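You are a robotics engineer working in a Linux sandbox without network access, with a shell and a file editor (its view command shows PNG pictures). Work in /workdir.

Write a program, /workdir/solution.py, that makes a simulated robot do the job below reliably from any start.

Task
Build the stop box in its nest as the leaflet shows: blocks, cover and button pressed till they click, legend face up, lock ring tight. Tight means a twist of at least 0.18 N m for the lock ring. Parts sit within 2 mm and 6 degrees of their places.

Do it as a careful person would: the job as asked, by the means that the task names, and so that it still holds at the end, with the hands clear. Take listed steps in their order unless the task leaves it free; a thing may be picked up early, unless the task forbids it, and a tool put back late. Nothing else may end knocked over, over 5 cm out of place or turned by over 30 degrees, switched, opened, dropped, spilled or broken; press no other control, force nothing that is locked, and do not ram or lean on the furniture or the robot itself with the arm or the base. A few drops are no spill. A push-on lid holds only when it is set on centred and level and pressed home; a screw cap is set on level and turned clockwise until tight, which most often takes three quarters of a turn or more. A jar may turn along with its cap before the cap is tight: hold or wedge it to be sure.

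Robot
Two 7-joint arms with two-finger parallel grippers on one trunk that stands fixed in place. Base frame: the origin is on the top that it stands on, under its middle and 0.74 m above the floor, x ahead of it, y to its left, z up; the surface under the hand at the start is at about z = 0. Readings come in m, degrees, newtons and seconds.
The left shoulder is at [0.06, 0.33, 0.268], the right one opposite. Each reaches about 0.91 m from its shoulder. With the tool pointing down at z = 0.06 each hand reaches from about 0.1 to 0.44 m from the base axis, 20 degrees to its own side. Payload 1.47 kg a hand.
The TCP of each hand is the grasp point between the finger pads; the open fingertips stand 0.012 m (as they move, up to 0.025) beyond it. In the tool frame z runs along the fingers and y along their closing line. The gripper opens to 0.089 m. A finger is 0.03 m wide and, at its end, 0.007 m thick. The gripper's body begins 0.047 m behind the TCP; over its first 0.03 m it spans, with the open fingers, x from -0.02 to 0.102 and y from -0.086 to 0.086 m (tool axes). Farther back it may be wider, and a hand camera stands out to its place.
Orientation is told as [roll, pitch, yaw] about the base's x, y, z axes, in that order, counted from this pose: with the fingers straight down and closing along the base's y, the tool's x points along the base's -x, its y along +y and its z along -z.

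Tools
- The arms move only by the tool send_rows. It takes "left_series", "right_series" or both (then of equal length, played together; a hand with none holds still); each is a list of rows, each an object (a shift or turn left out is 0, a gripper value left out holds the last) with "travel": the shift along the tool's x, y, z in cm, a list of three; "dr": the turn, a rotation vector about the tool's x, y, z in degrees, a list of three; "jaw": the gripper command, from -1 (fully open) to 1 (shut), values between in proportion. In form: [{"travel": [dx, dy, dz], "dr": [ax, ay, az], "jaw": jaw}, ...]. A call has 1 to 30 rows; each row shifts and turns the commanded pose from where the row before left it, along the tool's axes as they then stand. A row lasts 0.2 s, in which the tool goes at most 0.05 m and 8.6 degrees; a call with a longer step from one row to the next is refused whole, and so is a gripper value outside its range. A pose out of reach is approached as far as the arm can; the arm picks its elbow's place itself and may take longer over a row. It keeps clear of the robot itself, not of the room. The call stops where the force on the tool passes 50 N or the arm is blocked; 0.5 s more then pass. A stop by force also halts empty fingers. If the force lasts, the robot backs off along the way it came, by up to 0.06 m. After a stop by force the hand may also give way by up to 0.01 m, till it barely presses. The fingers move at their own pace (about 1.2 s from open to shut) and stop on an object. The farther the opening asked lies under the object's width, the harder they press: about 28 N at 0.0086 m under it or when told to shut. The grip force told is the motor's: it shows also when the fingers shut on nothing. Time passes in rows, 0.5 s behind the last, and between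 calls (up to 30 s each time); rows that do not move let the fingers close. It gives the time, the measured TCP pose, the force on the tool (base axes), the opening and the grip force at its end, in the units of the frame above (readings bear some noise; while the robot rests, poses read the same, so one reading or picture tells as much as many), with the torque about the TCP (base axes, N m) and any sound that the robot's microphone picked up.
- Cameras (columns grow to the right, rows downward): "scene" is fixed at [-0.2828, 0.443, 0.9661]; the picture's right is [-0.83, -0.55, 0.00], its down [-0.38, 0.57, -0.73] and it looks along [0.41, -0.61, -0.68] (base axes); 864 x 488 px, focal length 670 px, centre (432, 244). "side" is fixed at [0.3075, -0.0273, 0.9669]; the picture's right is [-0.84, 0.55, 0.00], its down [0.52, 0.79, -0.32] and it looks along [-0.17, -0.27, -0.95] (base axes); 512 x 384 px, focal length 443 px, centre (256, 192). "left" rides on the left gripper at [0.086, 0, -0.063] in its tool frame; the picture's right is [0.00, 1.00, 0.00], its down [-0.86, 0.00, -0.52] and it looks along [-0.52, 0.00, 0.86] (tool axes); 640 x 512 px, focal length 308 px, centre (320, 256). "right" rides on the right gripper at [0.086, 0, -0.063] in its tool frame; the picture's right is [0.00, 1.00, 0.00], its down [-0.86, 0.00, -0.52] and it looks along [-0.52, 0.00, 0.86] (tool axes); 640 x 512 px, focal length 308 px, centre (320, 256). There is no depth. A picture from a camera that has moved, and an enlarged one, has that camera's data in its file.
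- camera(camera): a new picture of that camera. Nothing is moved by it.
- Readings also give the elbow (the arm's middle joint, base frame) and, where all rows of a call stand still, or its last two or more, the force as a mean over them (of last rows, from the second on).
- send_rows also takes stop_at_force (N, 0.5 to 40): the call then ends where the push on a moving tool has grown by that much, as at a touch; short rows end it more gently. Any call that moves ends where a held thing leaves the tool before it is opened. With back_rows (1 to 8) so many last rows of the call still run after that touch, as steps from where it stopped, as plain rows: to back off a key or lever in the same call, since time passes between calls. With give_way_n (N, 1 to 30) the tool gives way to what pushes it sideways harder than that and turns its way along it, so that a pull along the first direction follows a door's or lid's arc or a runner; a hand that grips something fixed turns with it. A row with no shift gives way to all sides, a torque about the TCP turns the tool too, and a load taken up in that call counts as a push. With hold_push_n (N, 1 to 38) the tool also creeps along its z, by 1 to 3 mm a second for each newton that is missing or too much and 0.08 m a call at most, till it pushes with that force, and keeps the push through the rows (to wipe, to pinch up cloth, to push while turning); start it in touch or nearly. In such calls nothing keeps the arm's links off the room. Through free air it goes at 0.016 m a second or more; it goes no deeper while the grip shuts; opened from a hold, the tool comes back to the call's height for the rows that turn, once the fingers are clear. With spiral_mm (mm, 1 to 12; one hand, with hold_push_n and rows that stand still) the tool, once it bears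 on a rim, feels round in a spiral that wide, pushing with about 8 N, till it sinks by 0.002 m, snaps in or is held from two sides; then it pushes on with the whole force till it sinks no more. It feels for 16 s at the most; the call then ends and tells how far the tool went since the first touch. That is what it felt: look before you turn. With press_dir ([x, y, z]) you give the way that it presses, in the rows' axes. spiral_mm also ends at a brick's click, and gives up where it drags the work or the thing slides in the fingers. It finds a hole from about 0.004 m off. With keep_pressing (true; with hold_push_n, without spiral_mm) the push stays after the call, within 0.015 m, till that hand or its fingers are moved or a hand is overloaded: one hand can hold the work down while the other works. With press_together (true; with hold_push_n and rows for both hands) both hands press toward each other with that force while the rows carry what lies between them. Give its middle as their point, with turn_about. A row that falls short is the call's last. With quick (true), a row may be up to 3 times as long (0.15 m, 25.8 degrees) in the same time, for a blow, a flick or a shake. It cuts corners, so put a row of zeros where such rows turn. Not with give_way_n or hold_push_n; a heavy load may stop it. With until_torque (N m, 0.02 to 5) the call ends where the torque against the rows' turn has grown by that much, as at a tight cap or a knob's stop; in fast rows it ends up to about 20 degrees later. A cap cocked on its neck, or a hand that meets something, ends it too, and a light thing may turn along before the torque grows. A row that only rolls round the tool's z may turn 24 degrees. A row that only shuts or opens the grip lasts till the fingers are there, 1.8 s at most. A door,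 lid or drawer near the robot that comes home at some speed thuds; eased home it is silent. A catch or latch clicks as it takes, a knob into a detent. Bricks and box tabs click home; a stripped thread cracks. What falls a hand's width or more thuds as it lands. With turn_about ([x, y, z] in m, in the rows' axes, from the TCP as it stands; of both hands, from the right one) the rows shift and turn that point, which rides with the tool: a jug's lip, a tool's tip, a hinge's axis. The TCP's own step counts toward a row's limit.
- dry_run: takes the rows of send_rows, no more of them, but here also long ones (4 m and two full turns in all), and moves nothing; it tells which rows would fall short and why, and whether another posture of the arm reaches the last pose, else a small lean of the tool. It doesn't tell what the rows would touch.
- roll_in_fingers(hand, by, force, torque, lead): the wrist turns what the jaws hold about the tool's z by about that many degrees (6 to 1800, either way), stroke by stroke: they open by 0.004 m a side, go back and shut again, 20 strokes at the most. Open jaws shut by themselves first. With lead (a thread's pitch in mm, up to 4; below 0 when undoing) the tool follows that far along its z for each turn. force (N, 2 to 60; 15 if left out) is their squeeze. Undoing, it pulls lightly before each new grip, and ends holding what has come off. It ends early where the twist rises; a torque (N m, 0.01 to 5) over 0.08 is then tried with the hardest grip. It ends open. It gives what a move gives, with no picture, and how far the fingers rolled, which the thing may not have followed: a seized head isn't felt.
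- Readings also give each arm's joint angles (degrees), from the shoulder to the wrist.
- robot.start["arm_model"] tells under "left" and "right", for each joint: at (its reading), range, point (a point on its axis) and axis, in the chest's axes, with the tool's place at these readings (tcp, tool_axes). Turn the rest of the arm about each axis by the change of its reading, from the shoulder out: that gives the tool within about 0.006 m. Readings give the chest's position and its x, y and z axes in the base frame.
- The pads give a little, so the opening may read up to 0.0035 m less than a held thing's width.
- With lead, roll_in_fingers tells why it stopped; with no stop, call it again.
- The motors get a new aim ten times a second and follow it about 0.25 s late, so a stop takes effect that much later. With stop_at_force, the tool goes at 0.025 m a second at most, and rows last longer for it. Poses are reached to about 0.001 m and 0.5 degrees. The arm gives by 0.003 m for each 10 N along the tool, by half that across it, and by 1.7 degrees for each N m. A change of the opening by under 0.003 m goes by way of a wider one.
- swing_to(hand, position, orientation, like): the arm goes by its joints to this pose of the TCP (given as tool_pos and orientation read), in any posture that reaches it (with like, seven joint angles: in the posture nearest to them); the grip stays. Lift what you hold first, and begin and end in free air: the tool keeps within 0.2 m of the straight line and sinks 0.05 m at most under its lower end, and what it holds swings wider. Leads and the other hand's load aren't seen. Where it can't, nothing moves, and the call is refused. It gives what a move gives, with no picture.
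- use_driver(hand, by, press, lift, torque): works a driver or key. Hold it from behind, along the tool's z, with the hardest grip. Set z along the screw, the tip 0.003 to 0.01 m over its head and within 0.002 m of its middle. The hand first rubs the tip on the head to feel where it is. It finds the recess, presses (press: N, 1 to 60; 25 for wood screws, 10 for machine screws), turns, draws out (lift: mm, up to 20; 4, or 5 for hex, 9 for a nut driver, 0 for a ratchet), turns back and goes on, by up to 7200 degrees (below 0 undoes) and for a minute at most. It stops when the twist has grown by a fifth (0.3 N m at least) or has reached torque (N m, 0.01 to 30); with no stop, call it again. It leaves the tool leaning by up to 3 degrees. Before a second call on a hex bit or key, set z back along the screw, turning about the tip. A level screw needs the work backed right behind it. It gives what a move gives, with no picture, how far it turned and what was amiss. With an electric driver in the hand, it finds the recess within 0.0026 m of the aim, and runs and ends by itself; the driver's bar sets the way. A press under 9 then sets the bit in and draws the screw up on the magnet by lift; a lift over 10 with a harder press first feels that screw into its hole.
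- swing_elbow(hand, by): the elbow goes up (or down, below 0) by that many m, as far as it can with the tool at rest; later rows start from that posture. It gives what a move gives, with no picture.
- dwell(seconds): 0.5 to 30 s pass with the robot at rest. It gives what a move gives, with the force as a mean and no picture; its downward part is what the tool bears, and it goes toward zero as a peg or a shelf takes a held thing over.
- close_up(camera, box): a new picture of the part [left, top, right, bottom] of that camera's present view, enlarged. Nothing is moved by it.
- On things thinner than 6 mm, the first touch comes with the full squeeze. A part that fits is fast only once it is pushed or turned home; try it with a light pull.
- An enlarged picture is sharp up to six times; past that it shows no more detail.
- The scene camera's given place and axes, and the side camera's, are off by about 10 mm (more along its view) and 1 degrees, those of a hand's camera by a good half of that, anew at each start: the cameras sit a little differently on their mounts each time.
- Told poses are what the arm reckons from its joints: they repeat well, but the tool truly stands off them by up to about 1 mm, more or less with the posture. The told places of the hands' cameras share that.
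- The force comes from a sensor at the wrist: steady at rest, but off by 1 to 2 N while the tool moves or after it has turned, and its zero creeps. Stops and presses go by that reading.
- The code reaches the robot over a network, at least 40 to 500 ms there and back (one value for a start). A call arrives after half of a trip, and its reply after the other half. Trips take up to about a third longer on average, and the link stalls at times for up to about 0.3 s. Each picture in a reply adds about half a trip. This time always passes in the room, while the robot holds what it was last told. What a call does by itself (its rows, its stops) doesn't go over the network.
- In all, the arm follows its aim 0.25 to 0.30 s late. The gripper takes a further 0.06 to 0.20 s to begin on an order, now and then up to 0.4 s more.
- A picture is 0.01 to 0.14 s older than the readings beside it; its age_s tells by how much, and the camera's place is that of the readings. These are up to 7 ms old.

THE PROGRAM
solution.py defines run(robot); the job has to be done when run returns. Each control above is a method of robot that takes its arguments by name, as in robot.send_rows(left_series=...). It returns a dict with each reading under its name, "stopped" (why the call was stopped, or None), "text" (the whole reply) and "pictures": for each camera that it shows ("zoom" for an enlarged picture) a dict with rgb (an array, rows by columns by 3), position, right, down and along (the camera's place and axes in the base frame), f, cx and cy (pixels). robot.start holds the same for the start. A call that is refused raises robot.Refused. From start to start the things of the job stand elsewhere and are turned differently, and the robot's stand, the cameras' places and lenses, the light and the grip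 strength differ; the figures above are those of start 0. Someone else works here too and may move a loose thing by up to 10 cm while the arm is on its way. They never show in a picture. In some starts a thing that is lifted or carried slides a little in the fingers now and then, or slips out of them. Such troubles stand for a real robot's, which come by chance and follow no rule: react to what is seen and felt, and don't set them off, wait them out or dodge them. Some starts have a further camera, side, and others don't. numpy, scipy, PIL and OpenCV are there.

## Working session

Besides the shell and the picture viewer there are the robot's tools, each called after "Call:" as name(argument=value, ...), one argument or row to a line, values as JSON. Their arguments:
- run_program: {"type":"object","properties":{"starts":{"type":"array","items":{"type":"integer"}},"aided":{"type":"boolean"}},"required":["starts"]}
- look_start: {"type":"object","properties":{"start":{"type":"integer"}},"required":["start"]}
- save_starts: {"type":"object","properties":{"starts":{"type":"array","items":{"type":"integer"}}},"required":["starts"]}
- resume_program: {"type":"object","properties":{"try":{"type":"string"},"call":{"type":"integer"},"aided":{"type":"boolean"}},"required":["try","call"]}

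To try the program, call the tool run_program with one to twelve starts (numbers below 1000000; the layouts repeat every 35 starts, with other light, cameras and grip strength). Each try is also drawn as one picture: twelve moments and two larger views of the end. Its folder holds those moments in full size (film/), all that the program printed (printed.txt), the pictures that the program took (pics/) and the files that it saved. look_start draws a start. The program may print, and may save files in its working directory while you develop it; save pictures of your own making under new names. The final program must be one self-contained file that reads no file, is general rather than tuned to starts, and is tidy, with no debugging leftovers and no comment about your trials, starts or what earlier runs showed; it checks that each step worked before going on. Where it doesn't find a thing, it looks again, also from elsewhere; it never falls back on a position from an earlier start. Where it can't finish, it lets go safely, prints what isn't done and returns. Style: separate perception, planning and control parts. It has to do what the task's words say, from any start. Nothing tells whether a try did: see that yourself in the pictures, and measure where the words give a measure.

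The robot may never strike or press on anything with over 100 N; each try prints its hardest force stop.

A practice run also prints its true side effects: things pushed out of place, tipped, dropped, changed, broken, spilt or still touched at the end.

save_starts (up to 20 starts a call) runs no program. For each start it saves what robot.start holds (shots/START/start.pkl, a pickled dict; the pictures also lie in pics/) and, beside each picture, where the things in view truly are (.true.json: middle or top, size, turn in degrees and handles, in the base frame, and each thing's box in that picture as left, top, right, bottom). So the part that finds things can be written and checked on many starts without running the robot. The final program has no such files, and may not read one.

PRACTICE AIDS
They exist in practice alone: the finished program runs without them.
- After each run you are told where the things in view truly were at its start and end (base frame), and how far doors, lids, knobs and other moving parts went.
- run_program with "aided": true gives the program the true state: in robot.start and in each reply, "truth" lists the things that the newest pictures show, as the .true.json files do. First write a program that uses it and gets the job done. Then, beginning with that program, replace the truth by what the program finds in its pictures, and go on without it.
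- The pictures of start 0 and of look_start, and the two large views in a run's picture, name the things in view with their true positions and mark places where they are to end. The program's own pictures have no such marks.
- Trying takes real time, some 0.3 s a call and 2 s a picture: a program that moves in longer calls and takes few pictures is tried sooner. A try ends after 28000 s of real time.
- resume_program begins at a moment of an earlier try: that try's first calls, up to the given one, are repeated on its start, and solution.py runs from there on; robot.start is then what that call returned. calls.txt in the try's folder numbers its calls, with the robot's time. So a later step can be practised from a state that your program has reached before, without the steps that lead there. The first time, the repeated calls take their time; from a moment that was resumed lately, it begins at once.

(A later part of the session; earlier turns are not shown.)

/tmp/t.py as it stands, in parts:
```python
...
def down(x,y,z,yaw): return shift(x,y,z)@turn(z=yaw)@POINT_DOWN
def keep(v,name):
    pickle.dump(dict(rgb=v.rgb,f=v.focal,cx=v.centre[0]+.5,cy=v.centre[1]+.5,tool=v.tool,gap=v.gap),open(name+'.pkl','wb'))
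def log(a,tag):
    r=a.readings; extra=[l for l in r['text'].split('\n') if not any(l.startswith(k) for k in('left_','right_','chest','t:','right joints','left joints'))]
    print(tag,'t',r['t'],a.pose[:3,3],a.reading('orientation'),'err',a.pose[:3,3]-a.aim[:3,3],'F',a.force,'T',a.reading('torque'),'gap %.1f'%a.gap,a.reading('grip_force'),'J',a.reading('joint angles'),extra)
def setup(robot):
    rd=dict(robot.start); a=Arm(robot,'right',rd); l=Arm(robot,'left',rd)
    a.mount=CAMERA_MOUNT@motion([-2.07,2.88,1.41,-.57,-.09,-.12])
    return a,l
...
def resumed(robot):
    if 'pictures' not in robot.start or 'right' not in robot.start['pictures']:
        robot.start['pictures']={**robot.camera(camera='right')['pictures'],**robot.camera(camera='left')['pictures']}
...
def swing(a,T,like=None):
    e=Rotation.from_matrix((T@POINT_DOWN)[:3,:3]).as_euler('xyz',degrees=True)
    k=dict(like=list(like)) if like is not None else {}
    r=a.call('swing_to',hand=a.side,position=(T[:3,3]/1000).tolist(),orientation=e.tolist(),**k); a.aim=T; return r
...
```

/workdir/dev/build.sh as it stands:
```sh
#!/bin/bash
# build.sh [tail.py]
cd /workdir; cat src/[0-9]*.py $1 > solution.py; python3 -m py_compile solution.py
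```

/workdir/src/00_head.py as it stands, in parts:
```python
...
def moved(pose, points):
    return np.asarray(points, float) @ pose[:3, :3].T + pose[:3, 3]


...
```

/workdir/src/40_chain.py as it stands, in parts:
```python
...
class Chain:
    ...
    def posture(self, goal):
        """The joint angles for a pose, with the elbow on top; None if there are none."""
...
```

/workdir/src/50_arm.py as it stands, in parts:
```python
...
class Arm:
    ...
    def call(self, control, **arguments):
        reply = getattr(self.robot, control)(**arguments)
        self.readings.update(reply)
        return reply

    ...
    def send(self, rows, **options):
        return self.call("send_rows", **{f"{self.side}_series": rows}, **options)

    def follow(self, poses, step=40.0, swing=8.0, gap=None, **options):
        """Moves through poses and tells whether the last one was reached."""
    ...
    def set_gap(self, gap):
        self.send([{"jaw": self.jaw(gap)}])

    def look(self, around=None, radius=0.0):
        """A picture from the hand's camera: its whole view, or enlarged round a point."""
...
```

View /workdir/tmp/o.png

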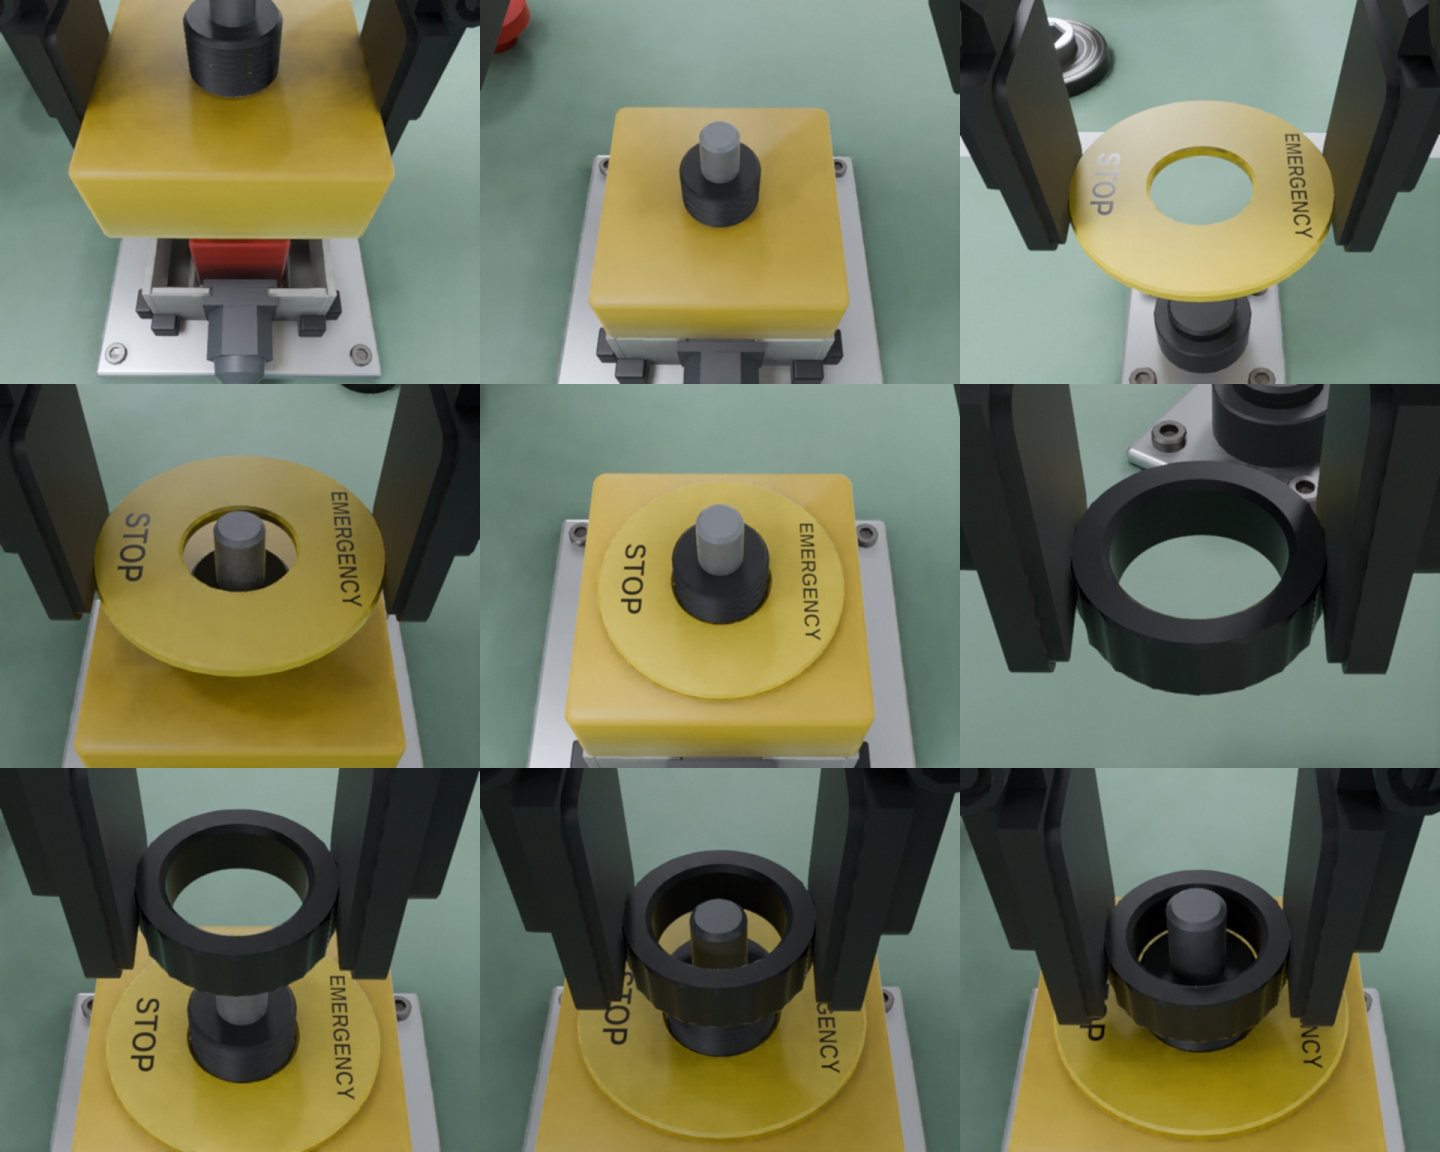

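```bash
cd /workdir/dev; python3 - <<'E'
s=open('e4.py').read()
head,body=s.split('def run(robot):')
open('exp_common.py','a').write(head)
E
cat > e5.py <<'E'
def run(robot):
    resumed(robot); a,l=setup(robot)
    print(robot.start['text'])
    for i in range(8):
        r=a.call('roll_in_fingers',hand='right',by=360,lead=2,torque=0.25); a.aim=a.pose; log(a,'roll')
        r=a.call('camera',camera='right')
        for t in r['truth']:
            if any(k in t['name'] for k in('lock','legend','base')): print('  ',t)
        keep(a.look(moved(a.pose,(0,0,20)),40),'roll%d'%i)
        if [t for t in r['truth'] if 'lock' in t['name']][0]['foot_top_z'][0]<.0655: break
E
cat exp_common.py e5.py > /tmp/t.py; ./build.sh /tmp/t.py
```

```text
(no output)
```

Call:
resume_program(
  try="011_start0",
  call=179,
  aided=true,
)

```text
start 0: the program ran to its end; ended at 420 s after 26 calls; force stops 0; side effects: none; picture: runs/012_start0/film.png
truly, at the start (base frame, m): cable gland middle [0.176, -0.045, 0.01], turned -157.0 degrees; legend plate middle [0.308, -0.06, 0.018], turned -90.0 degrees; stop box cover middle [0.198, -0.572, 0.031], turned 65.0 degrees; lock ring middle [0.346, -0.152, 0.005], turned 32.0 degrees; mushroom button middle [0.166, -0.233, 0.014], turned 140.0 degrees; red contact block middle [0.219, -0.1, 0.022], turned 74.0 degrees; green contact block middle [0.384, -0.247, 0.022], turned 71.0 degrees; red contact block middle [0.422, -0.38, 0.022], turned -62.0 degrees; leaflet middle [0.571, -0.2, 0.133], turned -89.0 degrees; stop box base middle [0.283, -0.365, 0.021], turned -90.0 degrees; worn brake disc middle [0.233, 0.09, 0.008], turned -80.0 degrees; leaflet middle [0.572, 0.295, 0.133], turned -90.0 degrees
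truly, at the end (base frame, m): cable gland middle [0.284, -0.41, 0.025], turned -90.0 degrees; legend plate middle [0.283, -0.365, 0.065], turned -89.0 degrees; stop box cover middle [0.283, -0.365, 0.061], turned 91.0 degrees; lock ring middle [0.283, -0.365, 0.071], turned -9.0 degrees; mushroom button middle [0.166, -0.233, 0.014], turned 140.0 degrees; stop box base middle [0.283, -0.365, 0.021], turned -90.0 degrees; joint cover middle [0.273, 0.225, 0.083], turned -90.0 degrees; leaflet middle [0.572, 0.295, 0.133], turned -90.0 degrees; leaflet middle [0.571, -0.2, 0.133], turned -89.0 degrees; worn brake disc middle [0.233, 0.09, 0.008], turned -80.0 degrees
: [0.01, 0.054]}
   {'name': 'stop box base', 'centre': [0.283, -0.365, 0.021], 'size': [0.068, 0.068, 0.03], 'yaw': -90.0, 'tilt': 0, 'foot_top_z': [0.006, 0.036]}
roll t 406.6 [ 283.  -364.4   96. ] [0.8, 0.2, 131.4] err [0. 0. 0.] F [-0.1  0.7  0.2] T [-0.1, -0.02, -0.01] gap 48.8 0.1 J [-12.5, -40.3, 5.6, 174.2, 3.9, 46.4, 37.6] ['fingers rolled: 313.0', 'strokes: 4', 'stopped: the twist at the wrist rose to the torque asked for']
   {'name': 'legend plate', 'centre': [0.283, -0.365, 0.065], 'size': [0.058, 0.058, 0.003], 'yaw': -89.0, 'tilt': 0, 'foot_top_z': [0.063, 0.066]}
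   {'name': 'lock ring', 'centre': [0.283, -0.365, 0.071], 'size': [0.033, 0.033, 0.01], 'yaw': -6.0, 'tilt': 0, 'foot_top_z': [0.066, 0.076]}
   {'name': 'red contact block', 'centre': [0.283, -0.381, 0.032], 'size': [0.012, 0.034, 0.044], 'yaw': 91.0, 'tilt': 0, 'foot_top_z': [0.01, 0.054]}
   {'name': 'green contact block', 'centre': [0.283, -0.365, 0.032], 'size': [0.012, 0.034, 0.044], 'yaw': 92.0, 'tilt': 0, 'foot_top_z': [0.01, 0.054]}
   {'name': 'red contact block', 'centre': [0.283, -0.349, 0.032], 'size': [0.012, 0.034, 0.044], 'yaw': -89.0, 'tilt': 0, 'foot_top_z': [0.01, 0.054]}
   {'name': 'stop box base', 'centre': [0.283, -0.365, 0.021], 'size': [0.068, 0.068, 0.03], 'yaw': -89.0, 'tilt': 0, 'foot_top_z': [0.006, 0.036]}
roll t 419.5 [ 283.  -364.6   95.9] [0.7, 0.3, 122.2] err [0. 0. 0.] F [-0.1  0.7  0.1] T [-0.08, -0.01, 0.0] gap 48.8 0.1 J [-14.1, -40.4, 7.6, 174.2, 5.8, 46.5, 45.4] ['fingers rolled: 2.0', 'strokes: 2', 'stopped: the twist at the wrist rose to the torque asked for']
   {'name': 'legend plate', 'centre': [0.283, -0.365, 0.065], 'size': [0.058, 0.058, 0.003], 'yaw': -89.0, 'tilt': 0, 'foot_top_z': [0.063, 0.066]}
   {'name': 'lock ring', 'centre': [0.283, -0.365, 0.071], 'size': [0.033, 0.033, 0.01], 'yaw': -9.0, 'tilt': 0, 'foot_top_z': [0.066, 0.076]}
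   {'name': 'red contact block', 'centre': [0.283, -0.381, 0.032], 'size': [0.012, 0.034, 0.044], 'yaw': 91.0, 'tilt': 0, 'foot_top_z': [0.01, 0.054]}
   {'name': 'green contact block', 'centre': [0.283, -0.365, 0.032], 'size': [0.012, 0.034, 0.044], 'yaw': 91.0, 'tilt': 0, 'foot_top_z': [0.01, 0.054]}
   {'name': 'red contact block', 'centre': [0.283, -0.349, 0.032], 'size': [0.012, 0.034, 0.044], 'yaw': -89.0, 'tilt': 0, 'foot_top_z': [0.01, 0.054]}
   {'name': 'stop box base', 'centre': [0.283, -0.365, 0.021], 'size': [0.068, 0.068, 0.03], 'yaw': -90.0, 'tilt': 0, 'foot_top_z': [0.006, 0.036]}
```

```bash
cd /workdir; cat runs/012_start0/printed.txt | cut -c1-520;  cat runs/012_start0/calls.txt | tail -23
```

```text
t: 218.1
left_tool_pos: [0.3999, 0.2498, 0.34]
left_orientation: [0.0, -0.1, -0.2]
left_contact_force: [0.5, 0.3, 0.5]
left_mean force: [0.41, 0.28, 0.38]
left_torque: [-0.04, 0.07, -0.01]
left_finger_gap: 0.0887
left_grip_force: 0.0
left_joint angles: [47.7, -28.8, -26.1, 122.4, -12.4, 83.9, -154.3]
left_elbow: [0.01, 0.419, 0.5482]
right_tool_pos: [0.284, -0.3665, 0.1012]
right_orientation: [0.3, -0.2, 90.1]
right_contact_force: [-3.3, 3.1, 3.8]
right_mean force: [-2.59, 2.56, 4.16]
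right_torque: [0.07, 0.0, 0.0]
right_finger_gap: 0.0328
right_grip_force: 28.0
right_joint angles: [-9.8, -40.7, 0.5, 173.5, 0.6, 47.6, 80.2]
right_elbow: [-0.0889, -0.3038, 0.5241]
right joints allow a turn about the tool's z of: [130.0, -300.0]
chest position: [-0.0001, 0.0001, 0.2681]
chest axes: [[1.0, 0.0, 0.0], [0.0, 1.0, -0.0001], [0.0, 0.0001, 1.0]]
roll t 222.4 [ 284.2 -366.8  101.1] [0.6, -0.1, 49.8] err [0. 0. 0.] F [-1.2  0.2  0.7] T [0.07, -0.07, -0.03] gap 32.8 27.6 J [-17.4, -40.9, 9.8, 173.3, 9.1, 48.0, 114.1] ['heard: pop', 'fingers rolled: 40.0', 'strokes: 1', 'stopped: it has come off its thread and is still held']
   {'name': 'legend plate', 'centre': [0.284, -0.366, 0.064], 'size': [0.058, 0.058, 0.003], 'yaw': -90.0, 'tilt': 0, 'foot_top_z': [0.062, 0.066]}
   {'name': 'lock ring', 'centre': [0.284, -0.366, 0.079], 'size': [0.033, 0.033, 0.01], 'yaw': -40.0, 'tilt': 0, 'foot_top_z': [0.074, 0.084]}
   {'name': 'red contact block', 'centre': [0.283, -0.381, 0.032], 'size': [0.012, 0.034, 0.044], 'yaw': 90.0, 'tilt': 0, 'foot_top_z': [0.01, 0.054]}
   {'name': 'green contact block', 'centre': [0.283, -0.365, 0.032], 'size': [0.012, 0.034, 0.044], 'yaw': 91.0, 'tilt': 0, 'foot_top_z': [0.01, 0.054]}
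   {'name': 'red contact block', 'centre': [0.283, -0.349, 0.032], 'size': [0.012, 0.034, 0.044], 'yaw': -89.0, 'tilt': 0, 'foot_top_z': [0.01, 0.054]}
   {'name': 'stop box base', 'centre': [0.283, -0.365, 0.021], 'size': [0.068, 0.068, 0.03], 'yaw': -90.0, 'tilt': 0, 'foot_top_z': [0.006, 0.036]}
roll t 251.4 [ 283.6 -366.5  101.6] [0.2, 0.2, 49.2] err [0. 0. 0.] F [-0.1 -0.4  0.3] T [0.07, -0.02, -0.01] gap 48.8 0.1 J [-23.2, -42.3, 17.6, 173.2, 15.5, 49.1, 110.4] ['fingers rolled: 360.0', 'strokes: 3']
   {'name': 'legend plate', 'centre': [0.284, -0.365, 0.065], 'size': [0.058, 0.058, 0.003], 'yaw': -90.0, 'tilt': 0, 'foot_top_z': [0.063, 0.066]}
   {'name': 'lock ring', 'centre': [0.283, -0.365, 0.079], 'size': [0.033, 0.033, 0.01], 'yaw': -40.0, 'tilt': 0, 'foot_top_z': [0.074, 0.084]}
   {'name': 'red contact block', 'centre': [0.283, -0.381, 0.032], 'size': [0.012, 0.034, 0.044], 'yaw': 90.0, 'tilt': 0, 'foot_top_z': [0.01, 0.054]}
   {'name': 'green contact block', 'centre': [0.283, -0.365, 0.032], 'size': [0.012, 0.034, 0.044], 'yaw': 90.0, 'tilt': 0, 'foot_top_z': [0.01, 0.054]}
   {'name': 'red contact block', 'centre': [0.283, -0.349, 0.032], 'size': [0.012, 0.034, 0.044], 'yaw': -90.0, 'tilt': 0, 'foot_top_z': [0.01, 0.054]}
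   {'name': 'stop box base', 'centre': [0.283, -0.365, 0.021], 'size': [0.068, 0.068, 0.03], 'yaw': -91.0, 'tilt': 0, 'foot_top_z': [0.006, 0.036]}
roll t 281.3 [ 283.8 -365.3  100.7] [0.2, 0.2, 49.2] err [0. 0. 0.] F [-0.2 -0.4  0.6] T [0.07, -0.02, 0.0] gap 48.8 0.1 J [-25.0, -42.7, 20.3, 173.3, 17.9, 49.2, 109.1] ['fingers rolled: 360.0', 'strokes: 3']
   {'name': 'legend plate', 'centre': [0.284, -0.365, 0.065], 'size': [0.058, 0.058, 0.003], 'yaw': -90.0, 'tilt': 0, 'foot_top_z': [0.063, 0.066]}
   {'name': 'lock ring', 'centre': [0.283, -0.365, 0.077], 'size': [0.033, 0.033, 0.01], 'yaw': -40.0, 'tilt': 0, 'foot_top_z': [0.072, 0.082]}
   {'name': 'red contact block', 'centre': [0.283, -0.381, 0.032], 'size': [0.012, 0.034, 0.044], 'yaw': 90.0, 'tilt': 0, 'foot_top_z': [0.01, 0.054]}
   {'name': 'green contact block', 'centre': [0.283, -0.365, 0.032], 'size': [0.012, 0.034, 0.044], 'yaw': 90.0, 'tilt': 0, 'foot_top_z': [0.01, 0.054]}
   {'name': 'red contact block', 'centre': [0.283, -0.349, 0.032], 'size': [0.012, 0.034, 0.044], 'yaw': -90.0, 'tilt': 0, 'foot_top_z': [0.01, 0.054]}
   {'name': 'stop box base', 'centre': [0.283, -0.365, 0.021], 'size': [0.068, 0.068, 0.03], 'yaw': -91.0, 'tilt': 0, 'foot_top_z': [0.006, 0.036]}
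roll t 310.8 [ 284.1 -366.1   98.9] [0.1, 0.3, 49.3] err [0. 0. 0.] F [-0.3 -0.4  0.5] T [0.06, -0.05, -0.01] gap 48.8 0.1 J [-26.1, -42.4, 21.7, 173.3, 19.0, 48.9, 108.2] ['fingers rolled: 360.0', 'strokes: 3']
   {'name': 'legend plate', 'centre': [0.284, -0.366, 0.065], 'size': [0.058, 0.058, 0.003], 'yaw': -90.0, 'tilt': 0, 'foot_top_z': [0.063, 0.066]}
   {'name': 'lock ring', 'centre': [0.284, -0.366, 0.076], 'size': [0.033, 0.033, 0.01], 'yaw': -39.0, 'tilt': 0, 'foot_top_z': [0.071, 0.081]}
   {'name': 'red contact block', 'centre': [0.283, -0.381, 0.032], 'size': [0.012, 0.034, 0.044], 'yaw': 90.0, 'tilt': 0, 'foot_top_z': [0.01, 0.054]}
   {'name': 'green contact block', 'centre': [0.283, -0.365, 0.032], 'size': [0.012, 0.034, 0.044], 'yaw': 91.0, 'tilt': 0, 'foot_top_z': [0.01, 0.054]}
   {'name': 'red contact block', 'centre': [0.283, -0.349, 0.032], 'size': [0.012, 0.034, 0.044], 'yaw': -89.0, 'tilt': 0, 'foot_top_z': [0.01, 0.054]}
   {'name': 'stop box base', 'centre': [0.283, -0.365, 0.021], 'size': [0.068, 0.068, 0.03], 'yaw': -90.0, 'tilt': 0, 'foot_top_z': [0.006, 0.036]}
roll t 340.1 [ 283.5 -365.2   98. ] [0.0, 0.7, 49.3] err [0. 0. 0.] F [-0.3 -0.5  0.2] T [0.08, -0.04, -0.01] gap 48.8 0.0 J [-26.5, -42.5, 23.0, 173.4, 19.6, 48.9, 108.2] ['fingers rolled: 360.0', 'strokes: 3']
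   {'name': 'legend plate', 'centre': [0.284, -0.365, 0.065], 'size': [0.058, 0.058, 0.003], 'yaw': -90.0, 'tilt': 0, 'foot_top_z': [0.063, 0.066]}
   {'name': 'lock ring', 'centre': [0.283, -0.365, 0.074], 'size': [0.033, 0.033, 0.01], 'yaw': -38.0, 'tilt': 0, 'foot_top_z': [0.069, 0.079]}
   {'name': 'red contact block', 'centre': [0.283, -0.381, 0.032], 'size': [0.012, 0.034, 0.044], 'yaw': 90.0, 'tilt': 0, 'foot_top_z': [0.01, 0.054]}
   {'name': 'green contact block', 'centre': [0.283, -0.365, 0.032], 'size': [0.012, 0.034, 0.044], 'yaw': 90.0, 'tilt': 0, 'foot_top_z': [0.01, 0.054]}
   {'name': 'red contact block', 'centre': [0.283, -0.349, 0.032], 'size': [0.012, 0.034, 0.044], 'yaw': -90.0, 'tilt': 0, 'foot_top_z': [0.01, 0.054]}
   {'name': 'stop box base', 'centre': [0.283, -0.365, 0.021], 'size': [0.068, 0.068, 0.03], 'yaw': -90.0, 'tilt': 0, 'foot_top_z': [0.006, 0.036]}
roll t 369.3 [ 283.5 -365.    96.9] [0.1, 0.8, 49.1] err [0. 0. 0.] F [-0.5 -0.3  0.6] T [0.05, -0.07, -0.01] gap 48.8 0.1 J [-26.8, -42.2, 23.5, 173.3, 19.9, 48.7, 108.3] ['fingers rolled: 360.0', 'strokes: 3']
   {'name': 'legend plate', 'centre': [0.283, -0.365, 0.065], 'size': [0.058, 0.058, 0.003], 'yaw': -91.0, 'tilt': 0, 'foot_top_z': [0.063, 0.066]}
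   {'name': 'lock ring', 'centre': [0.283, -0.365, 0.073], 'size': [0.033, 0.033, 0.01], 'yaw': -37.0, 'tilt': 0, 'foot_top_z': [0.068, 0.078]}
   {'name': 'red contact block', 'centre': [0.283, -0.381, 0.032], 'size': [0.012, 0.034, 0.044], 'yaw': 90.0, 'tilt': 0, 'foot_top_z': [0.01, 0.054]}
   {'name': 'green contact block', 'centre': [0.283, -0.365, 0.032], 'size': [0.012, 0.034, 0.044], 'yaw': 91.0, 'tilt': 0, 'foot_top_z': [0.01, 0.054]}
   {'name': 'red contact block', 'centre': [0.283, -0.349, 0.032], 'size': [0.012, 0.034, 0.044], 'yaw': -90.0, 'tilt': 0, 'foot_top_z': [0.01, 0.054]}
   {'name': 'stop box base', 'centre': [0.283, -0.365, 0.021], 'size': [0.068, 0.068, 0.03], 'yaw': -90.0, 'tilt': 0, 'foot_top_z': [0.006, 0.036]}
roll t 406.6 [ 283.  -364.4   96. ] [0.8, 0.2, 131.4] err [0. 0. 0.] F [-0.1  0.7  0.2] T [-0.1, -0.02, -0.01] gap 48.8 0.1 J [-12.5, -40.3, 5.6, 174.2, 3.9, 46.4, 37.6] ['fingers rolled: 313.0', 'strokes: 4', 'stopped: the twist at the wrist rose to the torque asked for']
   {'name': 'legend plate', 'centre': [0.283, -0.365, 0.065], 'size': [0.058, 0.058, 0.003], 'yaw': -89.0, 'tilt': 0, 'foot_top_z': [0.063, 0.066]}
   {'name': 'lock ring', 'centre': [0.283, -0.365, 0.071], 'size': [0.033, 0.033, 0.01], 'yaw': -6.0, 'tilt': 0, 'foot_top_z': [0.066, 0.076]}
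   {'name': 'red contact block', 'centre': [0.283, -0.381, 0.032], 'size': [0.012, 0.034, 0.044], 'yaw': 91.0, 'tilt': 0, 'foot_top_z': [0.01, 0.054]}
   {'name': 'green contact block', 'centre': [0.283, -0.365, 0.032], 'size': [0.012, 0.034, 0.044], 'yaw': 92.0, 'tilt': 0, 'foot_top_z': [0.01, 0.054]}
   {'name': 'red contact block', 'centre': [0.283, -0.349, 0.032], 'size': [0.012, 0.034, 0.044], 'yaw': -89.0, 'tilt': 0, 'foot_top_z': [0.01, 0.054]}
   {'name': 'stop box base', 'centre': [0.283, -0.365, 0.021], 'size': [0.068, 0.068, 0.03], 'yaw': -89.0, 'tilt': 0, 'foot_top_z': [0.006, 0.036]}
roll t 419.5 [ 283.  -364.6   95.9] [0.7, 0.3, 122.2] err [0. 0. 0.] F [-0.1  0.7  0.1] T [-0.08, -0.01, 0.0] gap 48.8 0.1 J [-14.1, -40.4, 7.6, 174.2, 5.8, 46.5, 45.4] ['fingers rolled: 2.0', 'strokes: 2', 'stopped: the twist at the wrist rose to the torque asked for']
   {'name': 'legend plate', 'centre': [0.283, -0.365, 0.065], 'size': [0.058, 0.058, 0.003], 'yaw': -89.0, 'tilt': 0, 'foot_top_z': [0.063, 0.066]}
   {'name': 'lock ring', 'centre': [0.283, -0.365, 0.071], 'size': [0.033, 0.033, 0.01], 'yaw': -9.0, 'tilt': 0, 'foot_top_z': [0.066, 0.076]}
   {'name': 'red contact block', 'centre': [0.283, -0.381, 0.032], 'size': [0.012, 0.034, 0.044], 'yaw': 91.0, 'tilt': 0, 'foot_top_z': [0.01, 0.054]}
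   {'name': 'green contact block', 'centre': [0.283, -0.365, 0.032], 'size': [0.012, 0.034, 0.044], 'yaw': 91.0, 'tilt': 0, 'foot_top_z': [0.01, 0.054]}
   {'name': 'red contact block', 'centre': [0.283, -0.349, 0.032], 'size': [0.012, 0.034, 0.044], 'yaw': -89.0, 'tilt': 0, 'foot_top_z': [0.01, 0.054]}
   {'name': 'stop box base', 'centre': [0.283, -0.365, 0.021], 'size': [0.068, 0.068, 0.03], 'yaw': -90.0, 'tilt': 0, 'foot_top_z': [0.006, 0.036]}
183 222.4 s camera
184 222.5 s close_up
185 251.4 s roll_in_fingers
186 251.4 s camera
187 251.5 s close_up
188 281.3 s roll_in_fingers
189 281.4 s camera
190 281.5 s close_up
191 310.8 s roll_in_fingers
192 310.8 s camera
193 310.9 s close_up
194 340.1 s roll_in_fingers
195 340.1 s camera
196 340.2 s close_up
197 369.3 s roll_in_fingers
198 369.4 s camera
199 369.4 s close_up
200 406.6 s roll_in_fingers
201 406.6 s camera
202 406.7 s close_up
203 419.5 s roll_in_fingers
204 419.6 s camera
205 419.7 s close_up
```

```bash
cd /workdir/dev; tail -6 ../runs/011_start0/calls.txt; cat >> exp_common.py <<'E'
def brief(a):
    r=a.call('camera',camera=a.side)
    print('    ',[(t['name'].split()[-1],t['centre'],t['yaw'],t['tilt'],t['foot_top_z']) for t in r['truth'] if any(k in t['name'] for k in('lock','legend','base','box cover','button'))])
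E
cat > e5.py <<'E'
import time
def run(robot):
    resumed(robot); a,l=setup(robot)
    a.set_gap(42); log(a,'open'); brief(a)
    t=time.time()
    for i in range(5):
        r=a.call('roll_in_fingers',hand='right',by=[120,720,720,720,360][i],lead=1.5,force=8,torque=0.25); a.aim=a.pose; log(a,'roll'); brief(a); print(time.time()-t)
        if 'torque asked' in r['text']: break
E
cat exp_common.py e5.py > /tmp/t.py; ./build.sh /tmp/t.py
```

```text
174 214.9 s send_rows
175 214.9 s close_up
176 216.6 s send_rows
177 216.6 s close_up
178 216.7 s camera
179 218.1 s send_rows
```

Call:
resume_program(
  try="011_start0",
  call=178,
  aided=true,
)

```text
start 0: the program ran to its end; ended at 396 s after 12 calls; force stops 0; side effects: sb ring is still touched; picture: runs/013_start0/film.png
truly, at the start (base frame, m): cable gland middle [0.176, -0.045, 0.01], turned -157.0 degrees; legend plate middle [0.308, -0.06, 0.018], turned -90.0 degrees; stop box cover middle [0.198, -0.572, 0.031], turned 65.0 degrees; lock ring middle [0.346, -0.152, 0.005], turned 32.0 degrees; mushroom button middle [0.166, -0.233, 0.014], turned 140.0 degrees; red contact block middle [0.219, -0.1, 0.022], turned 74.0 degrees; green contact block middle [0.384, -0.247, 0.022], turned 71.0 degrees; red contact block middle [0.422, -0.38, 0.022], turned -62.0 degrees; leaflet middle [0.571, -0.2, 0.133], turned -89.0 degrees; stop box base middle [0.283, -0.365, 0.021], turned -90.0 degrees; worn brake disc middle [0.233, 0.09, 0.008], turned -80.0 degrees; leaflet middle [0.572, 0.295, 0.133], turned -90.0 degrees
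truly, at the end (base frame, m): cable gland middle [0.284, -0.41, 0.025], turned -89.0 degrees; legend plate middle [0.283, -0.365, 0.064], turned -89.0 degrees; stop box cover middle [0.283, -0.365, 0.06], turned 91.0 degrees; lock ring middle [0.283, -0.365, 0.07], turned -9.0 degrees; mushroom button middle [0.166, -0.233, 0.014], turned 140.0 degrees; stop box base middle [0.283, -0.365, 0.021], turned -89.0 degrees; joint cover middle [0.273, 0.225, 0.083], turned -90.0 degrees; leaflet middle [0.572, 0.295, 0.133], turned -90.0 degrees; leaflet middle [0.571, -0.2, 0.133], turned -89.0 degrees; worn brake disc middle [0.233, 0.09, 0.008], turned -80.0 degrees
83, -0.381, 0.032], 90.0, 0, [0.01, 0.054]), ('block', [0.283, -0.365, 0.032], 90.0, 0, [0.01, 0.054]), ('block', [0.283, -0.349, 0.032], -90.0, 0, [0.01, 0.054]), ('base', [0.283, -0.365, 0.021], -90.0, 0, [0.006, 0.036])]
71.08949017524719
roll t 339.1 [ 283.9 -365.7   95.7] [-0.8, 0.0, 89.6] err [0. 0. 0.] F [0.1 0.3 0.3] T [-0.03, 0.02, 0.0] gap 48.8 0.0 J [-19.7, -41.9, 13.9, 174.9, 13.1, 46.2, 72.2] ['fingers rolled: 720.0', 'strokes: 6']
     [('plate', [0.284, -0.365, 0.064], -90.0, 0, [0.062, 0.065]), ('cover', [0.283, -0.365, 0.06], 90.0, 0, [0.029, 0.09]), ('ring', [0.283, -0.365, 0.073], -119.0, 0, [0.068, 0.078]), ('button', [0.166, -0.233, 0.014], 140.0, 0, [0.0, 0.028]), ('block', [0.283, -0.381, 0.032], 90.0, 0, [0.01, 0.054]), ('block', [0.283, -0.365, 0.032], 91.0, 0, [0.01, 0.054]), ('block', [0.283, -0.349, 0.032], -89.0, 0, [0.01, 0.054]), ('base', [0.283, -0.365, 0.021], -90.0, 0, [0.006, 0.036])]
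118.33186054229736
roll t 385.9 [ 282.2 -366.2   93.6] [-1.2, 0.0, 81.4] err [0. 0. 0.] F [0.4 0.3 0.9] T [-0.03, -0.05, -0.03] gap 32.8 27.8 J [-21.2, -42.7, 16.1, 175.5, 15.3, 45.8, 78.9] ['heard: pop', 'fingers rolled: 589.0', 'strokes: 6', 'stopped: it has come off its thread and is still held']
     [('plate', [0.283, -0.365, 0.064], -89.0, 0, [0.062, 0.065]), ('cover', [0.283, -0.365, 0.06], 91.0, 0, [0.029, 0.09]), ('ring', [0.283, -0.365, 0.07], -5.0, 0, [0.065, 0.075]), ('button', [0.166, -0.233, 0.014], 140.0, 0, [0.0, 0.028]), ('block', [0.283, -0.381, 0.032], 91.0, 0, [0.01, 0.054]), ('block', [0.283, -0.365, 0.032], 92.0, 0, [0.01, 0.054]), ('block', [0.283, -0.349, 0.032], -89.0, 0, [0.01, 0.054]), ('base', [0.283, -0.365, 0.021], -89.0, 0, [0.006, 0.036])]
162.49129247665405
roll t 395.7 [ 282.2 -365.7   93.6] [-1.2, 0.0, 76.8] err [0. 0. 0.] F [0.7 0.2 0.8] T [-0.02, -0.07, -0.04] gap 32.8 28.1 J [-21.8, -43.0, 17.3, 175.5, 16.3, 46.0, 83.0] ['fingers rolled: 1.0', 'strokes: 2', 'stopped: it has come off its thread and is still held']
     [('plate', [0.283, -0.365, 0.064], -89.0, 0, [0.062, 0.065]), ('cover', [0.283, -0.365, 0.06], 91.0, 0, [0.029, 0.09]), ('ring', [0.283, -0.365, 0.07], -9.0, 0, [0.065, 0.075]), ('button', [0.166, -0.233, 0.014], 140.0, 0, [0.0, 0.028]), ('block', [0.283, -0.381, 0.032], 91.0, 0, [0.01, 0.054]), ('block', [0.283, -0.365, 0.032], 92.0, 0, [0.01, 0.054]), ('block', [0.283, -0.349, 0.032], -89.0, 0, [0.01, 0.054]), ('base', [0.283, -0.365, 0.021], -89.0, 0, [0.006, 0.036])]
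172.64546871185303
```

```bash
cd /workdir; cat runs/013_start0/printed.txt | cut -c1-520
```

```text
open t 217.7 [ 283.4 -366.8  101.5] [0.2, 0.0, 90.1] err [ 0.   0.  -0.1] F [-0.2  0.  -0.1] T [0.01, -0.03, 0.0] gap 41.6 0.1 J [-9.8, -41.1, 0.6, 173.7, 0.5, 47.6, 80.2] []
     [('plate', [0.283, -0.366, 0.064], -90.0, 0, [0.062, 0.065]), ('cover', [0.283, -0.365, 0.06], 90.0, 0, [0.029, 0.09]), ('ring', [0.283, -0.365, 0.079], 0.0, 0, [0.074, 0.084]), ('button', [0.166, -0.233, 0.014], 140.0, 0, [0.0, 0.028]), ('block', [0.283, -0.381, 0.032], 90.0, 0, [0.01, 0.054]), ('block', [0.283, -0.365, 0.032], 91.0, 0, [0.01, 0.054]), ('block', [0.283, -0.349, 0.032], -89.0, 0, [0.01, 0.054]), ('base', [0.283, -0.365, 0.021], -90.0, 0, [0.006, 0.036])]
roll t 234.2 [ 283.8 -366.2  100.9] [0.2, -0.3, 90.2] err [0. 0. 0.] F [-0.1  0.   0. ] T [0.0, 0.0, 0.0] gap 48.8 0.1 J [-11.6, -41.0, 2.8, 173.7, 2.8, 47.5, 78.4] ['fingers rolled: 120.0', 'strokes: 3']
     [('plate', [0.284, -0.365, 0.064], -90.0, 0, [0.062, 0.065]), ('cover', [0.283, -0.365, 0.06], 90.0, 0, [0.029, 0.09]), ('ring', [0.283, -0.365, 0.079], -120.0, 0, [0.074, 0.084]), ('button', [0.166, -0.233, 0.014], 140.0, 0, [0.0, 0.028]), ('block', [0.283, -0.381, 0.032], 90.0, 0, [0.01, 0.054]), ('block', [0.283, -0.365, 0.032], 91.0, 0, [0.01, 0.054]), ('block', [0.283, -0.349, 0.032], -89.0, 0, [0.01, 0.054]), ('base', [0.283, -0.365, 0.021], -90.0, 0, [0.006, 0.036])]
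17.915682077407837
roll t 287.4 [ 283.4 -365.5   98.4] [-0.1, -0.2, 89.6] err [0. 0. 0.] F [ 0.   0.  -0.2] T [0.0, 0.0, 0.01] gap 48.8 0.2 J [-19.2, -41.6, 12.8, 174.0, 11.9, 47.4, 72.8] ['fingers rolled: 720.0', 'strokes: 6']
     [('plate', [0.284, -0.365, 0.064], -90.0, 0, [0.062, 0.065]), ('cover', [0.283, -0.365, 0.06], 90.0, 0, [0.029, 0.09]), ('ring', [0.283, -0.365, 0.076], -119.0, 0, [0.071, 0.081]), ('button', [0.166, -0.233, 0.014], 140.0, 0, [0.0, 0.028]), ('block', [0.283, -0.381, 0.032], 90.0, 0, [0.01, 0.054]), ('block', [0.283, -0.365, 0.032], 90.0, 0, [0.01, 0.054]), ('block', [0.283, -0.349, 0.032], -90.0, 0, [0.01, 0.054]), ('base', [0.283, -0.365, 0.021], -90.0, 0, [0.006, 0.036])]
71.08949017524719
roll t 339.1 [ 283.9 -365.7   95.7] [-0.8, 0.0, 89.6] err [0. 0. 0.] F [0.1 0.3 0.3] T [-0.03, 0.02, 0.0] gap 48.8 0.0 J [-19.7, -41.9, 13.9, 174.9, 13.1, 46.2, 72.2] ['fingers rolled: 720.0', 'strokes: 6']
     [('plate', [0.284, -0.365, 0.064], -90.0, 0, [0.062, 0.065]), ('cover', [0.283, -0.365, 0.06], 90.0, 0, [0.029, 0.09]), ('ring', [0.283, -0.365, 0.073], -119.0, 0, [0.068, 0.078]), ('button', [0.166, -0.233, 0.014], 140.0, 0, [0.0, 0.028]), ('block', [0.283, -0.381, 0.032], 90.0, 0, [0.01, 0.054]), ('block', [0.283, -0.365, 0.032], 91.0, 0, [0.01, 0.054]), ('block', [0.283, -0.349, 0.032], -89.0, 0, [0.01, 0.054]), ('base', [0.283, -0.365, 0.021], -90.0, 0, [0.006, 0.036])]
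118.33186054229736
roll t 385.9 [ 282.2 -366.2   93.6] [-1.2, 0.0, 81.4] err [0. 0. 0.] F [0.4 0.3 0.9] T [-0.03, -0.05, -0.03] gap 32.8 27.8 J [-21.2, -42.7, 16.1, 175.5, 15.3, 45.8, 78.9] ['heard: pop', 'fingers rolled: 589.0', 'strokes: 6', 'stopped: it has come off its thread and is still held']
     [('plate', [0.283, -0.365, 0.064], -89.0, 0, [0.062, 0.065]), ('cover', [0.283, -0.365, 0.06], 91.0, 0, [0.029, 0.09]), ('ring', [0.283, -0.365, 0.07], -5.0, 0, [0.065, 0.075]), ('button', [0.166, -0.233, 0.014], 140.0, 0, [0.0, 0.028]), ('block', [0.283, -0.381, 0.032], 91.0, 0, [0.01, 0.054]), ('block', [0.283, -0.365, 0.032], 92.0, 0, [0.01, 0.054]), ('block', [0.283, -0.349, 0.032], -89.0, 0, [0.01, 0.054]), ('base', [0.283, -0.365, 0.021], -89.0, 0, [0.006, 0.036])]
162.49129247665405
roll t 395.7 [ 282.2 -365.7   93.6] [-1.2, 0.0, 76.8] err [0. 0. 0.] F [0.7 0.2 0.8] T [-0.02, -0.07, -0.04] gap 32.8 28.1 J [-21.8, -43.0, 17.3, 175.5, 16.3, 46.0, 83.0] ['fingers rolled: 1.0', 'strokes: 2', 'stopped: it has come off its thread and is still held']
     [('plate', [0.283, -0.365, 0.064], -89.0, 0, [0.062, 0.065]), ('cover', [0.283, -0.365, 0.06], 91.0, 0, [0.029, 0.09]), ('ring', [0.283, -0.365, 0.07], -9.0, 0, [0.065, 0.075]), ('button', [0.166, -0.233, 0.014], 140.0, 0, [0.0, 0.028]), ('block', [0.283, -0.381, 0.032], 91.0, 0, [0.01, 0.054]), ('block', [0.283, -0.365, 0.032], 92.0, 0, [0.01, 0.054]), ('block', [0.283, -0.349, 0.032], -89.0, 0, [0.01, 0.054]), ('base', [0.283, -0.365, 0.021], -89.0, 0, [0.006, 0.036])]
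172.64546871185303
```

```bash
cd /workdir/dev; cat > e5.py <<'E'
import time
def run(robot):
    resumed(robot); a,l=setup(robot)
    a.set_gap(42); log(a,'open')
    t=time.time()
    z=101.5
    def P(z,yaw): return down(283.5,-366.1,z,yaw)
    H=P(z,281); a.follow([P(z,180),H],swing=8); a.swing(H,a.chain.posture(H)); log(a,'start'); 
    for i in range(9):
        step=[24,24,24,12,12,12,24,24,24][i]; n=216//step
        a.set_gap(30); log(a,'shut')
        r=a.send([{'dr':[0,0,step],'travel':[0,0,.15*step/360]}]*n,until_torque=0.1); log(a,'turn'); 
        z-=1.5*216/360
        a.set_gap(42); brief(a)
        if r['stopped']: break
        a.send([{'dr':[0,0,-24]}]*9); log(a,'back'); print(time.time()-t)
E
cat exp_common.py e5.py > /tmp/t.py; ./build.sh /tmp/t.py
```

```text
(no output)
```

Call:
resume_program(
  try="011_start0",
  call=178,
  aided=true,
)

```text
start 0: the program ran to its end; ended at 297 s after 48 calls; force stops 0; side effects: none; picture: runs/014_start0/film.png
truly, at the start (base frame, m): cable gland middle [0.176, -0.045, 0.01], turned -157.0 degrees; legend plate middle [0.308, -0.06, 0.018], turned -90.0 degrees; stop box cover middle [0.198, -0.572, 0.031], turned 65.0 degrees; lock ring middle [0.346, -0.152, 0.005], turned 32.0 degrees; mushroom button middle [0.166, -0.233, 0.014], turned 140.0 degrees; red contact block middle [0.219, -0.1, 0.022], turned 74.0 degrees; green contact block middle [0.384, -0.247, 0.022], turned 71.0 degrees; red contact block middle [0.422, -0.38, 0.022], turned -62.0 degrees; leaflet middle [0.571, -0.2, 0.133], turned -89.0 degrees; stop box base middle [0.283, -0.365, 0.021], turned -90.0 degrees; worn brake disc middle [0.233, 0.09, 0.008], turned -80.0 degrees; leaflet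 middle [0.572, 0.295, 0.133], turned -90.0 degrees
truly, at the end (base frame, m): legend plate middle [0.284, -0.365, 0.064], turned -90.0 degrees; stop box cover middle [0.283, -0.365, 0.06], turned 90.0 degrees; lock ring middle [0.283, -0.365, 0.071], turned -140.0 degrees; mushroom button middle [0.166, -0.233, 0.014], turned 140.0 degrees; stop box base middle [0.283, -0.365, 0.021], turned -90.0 degrees; joint cover middle [0.273, 0.225, 0.083], turned -90.0 degrees; leaflet middle [0.572, 0.295, 0.133], turned -90.0 degrees; leaflet middle [0.571, -0.2, 0.133], turned -89.0 degrees; worn brake disc middle [0.233, 0.09, 0.008], turned -80.0 degrees
 0.1 -0.2] T [0.01, 0.0, 0.01] gap 32.8 5.7 J [-10.0, -40.9, 1.3, 174.1, 1.1, 46.8, -110.9] []
turn t 277.9 [ 283.7 -366.    97.9] [0.2, 0.0, 64.9] err [ 0.2  0.1 -3.6] F [-1.6  0.6  0.2] T [0.04, 0.01, 0.03] gap 32.8 6.2 J [-47.9, -52.3, 47.0, 171.3, 42.7, 58.7, 74.8] []
     [('plate', [0.284, -0.365, 0.064], -90.0, 0, [0.062, 0.065]), ('cover', [0.283, -0.365, 0.06], 90.0, 0, [0.029, 0.09]), ('ring', [0.283, -0.365, 0.073], -68.0, 0, [0.068, 0.078]), ('button', [0.166, -0.233, 0.014], 140.0, 0, [0.0, 0.028]), ('base', [0.283, -0.365, 0.021], -90.0, 0, [0.006, 0.036])]
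back t 281.4 [ 283.6 -365.9   98. ] [-0.1, 0.0, -78.7] err [ 0.1  0.2 -3.5] F [-0.1  0.2  0.2] T [-0.04, -0.01, 0.01] gap 42.5 0.1 J [-9.3, -40.6, 0.3, 174.1, 0.2, 46.6, -110.6] []
69.31131315231323
shut t 282.6 [ 283.7 -365.9   98. ] [-0.1, 0.0, -78.8] err [ 0.2  0.2 -3.5] F [ 0.1  0.4 -0.1] T [-0.08, -0.01, 0.01] gap 32.8 5.7 J [-9.3, -40.6, 0.4, 174.1, 0.3, 46.6, -110.5] []
turn t 285.4 [ 283.1 -365.9   96.9] [0.0, 0.1, 64.7] err [-0.4  0.2 -4.6] F [-1.1 -0.8  1.3] T [0.06, -0.1, 0.03] gap 32.8 5.3 J [-47.5, -52.5, 47.0, 171.6, 42.8, 58.4, 75.1] []
     [('plate', [0.284, -0.365, 0.064], -90.0, 0, [0.062, 0.065]), ('cover', [0.283, -0.365, 0.06], 90.0, 0, [0.029, 0.09]), ('ring', [0.283, -0.365, 0.072], 76.0, 0, [0.067, 0.077]), ('button', [0.166, -0.233, 0.014], 140.0, 0, [0.0, 0.028]), ('base', [0.283, -0.365, 0.021], -90.0, 0, [0.006, 0.036])]
back t 288.9 [ 283.5 -365.9   97.1] [0.0, 0.0, -78.7] err [ 0.   0.2 -4.4] F [-0.2 -0.4  0.1] T [0.04, -0.04, 0.01] gap 42.5 0.0 J [-10.1, -40.5, 1.2, 174.3, 1.1, 46.3, -111.2] []
78.19598388671875
shut t 290.6 [ 283.5 -365.8   97.1] [0.0, 0.0, -79.0] err [ 0.   0.3 -4.4] F [-0.1  0.   0.5] T [-0.01, -0.02, 0.0] gap 32.8 7.9 J [-10.1, -40.5, 1.3, 174.3, 1.2, 46.3, -111.0] []
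turn t 293.0 [ 283.  -365.9   96.3] [0.0, -0.2, 64.8] err [-0.5  0.2 -5.2] F [-2.4  2.   1.9] T [0.14, 0.02, 0.04] gap 32.8 8.1 J [-47.4, -52.2, 46.8, 171.8, 43.0, 58.1, 74.7] []
     [('plate', [0.284, -0.365, 0.064], -90.0, 0, [0.062, 0.065]), ('cover', [0.283, -0.365, 0.06], 90.0, 0, [0.029, 0.09]), ('ring', [0.283, -0.365, 0.071], -140.0, 0, [0.066, 0.076]), ('button', [0.166, -0.233, 0.014], 140.0, 0, [0.0, 0.028]), ('base', [0.283, -0.365, 0.021], -90.0, 0, [0.006, 0.036])]
back t 296.5 [ 283.4 -366.1   96.5] [0.0, 0.0, -78.8] err [-0.1  0.  -5. ] F [-0.1 -0.1  0. ] T [0.01, -0.01, 0.0] gap 42.5 0.0 J [-10.2, -40.3, 1.4, 174.3, 1.3, 46.1, -111.2] []
87.90633082389832
```

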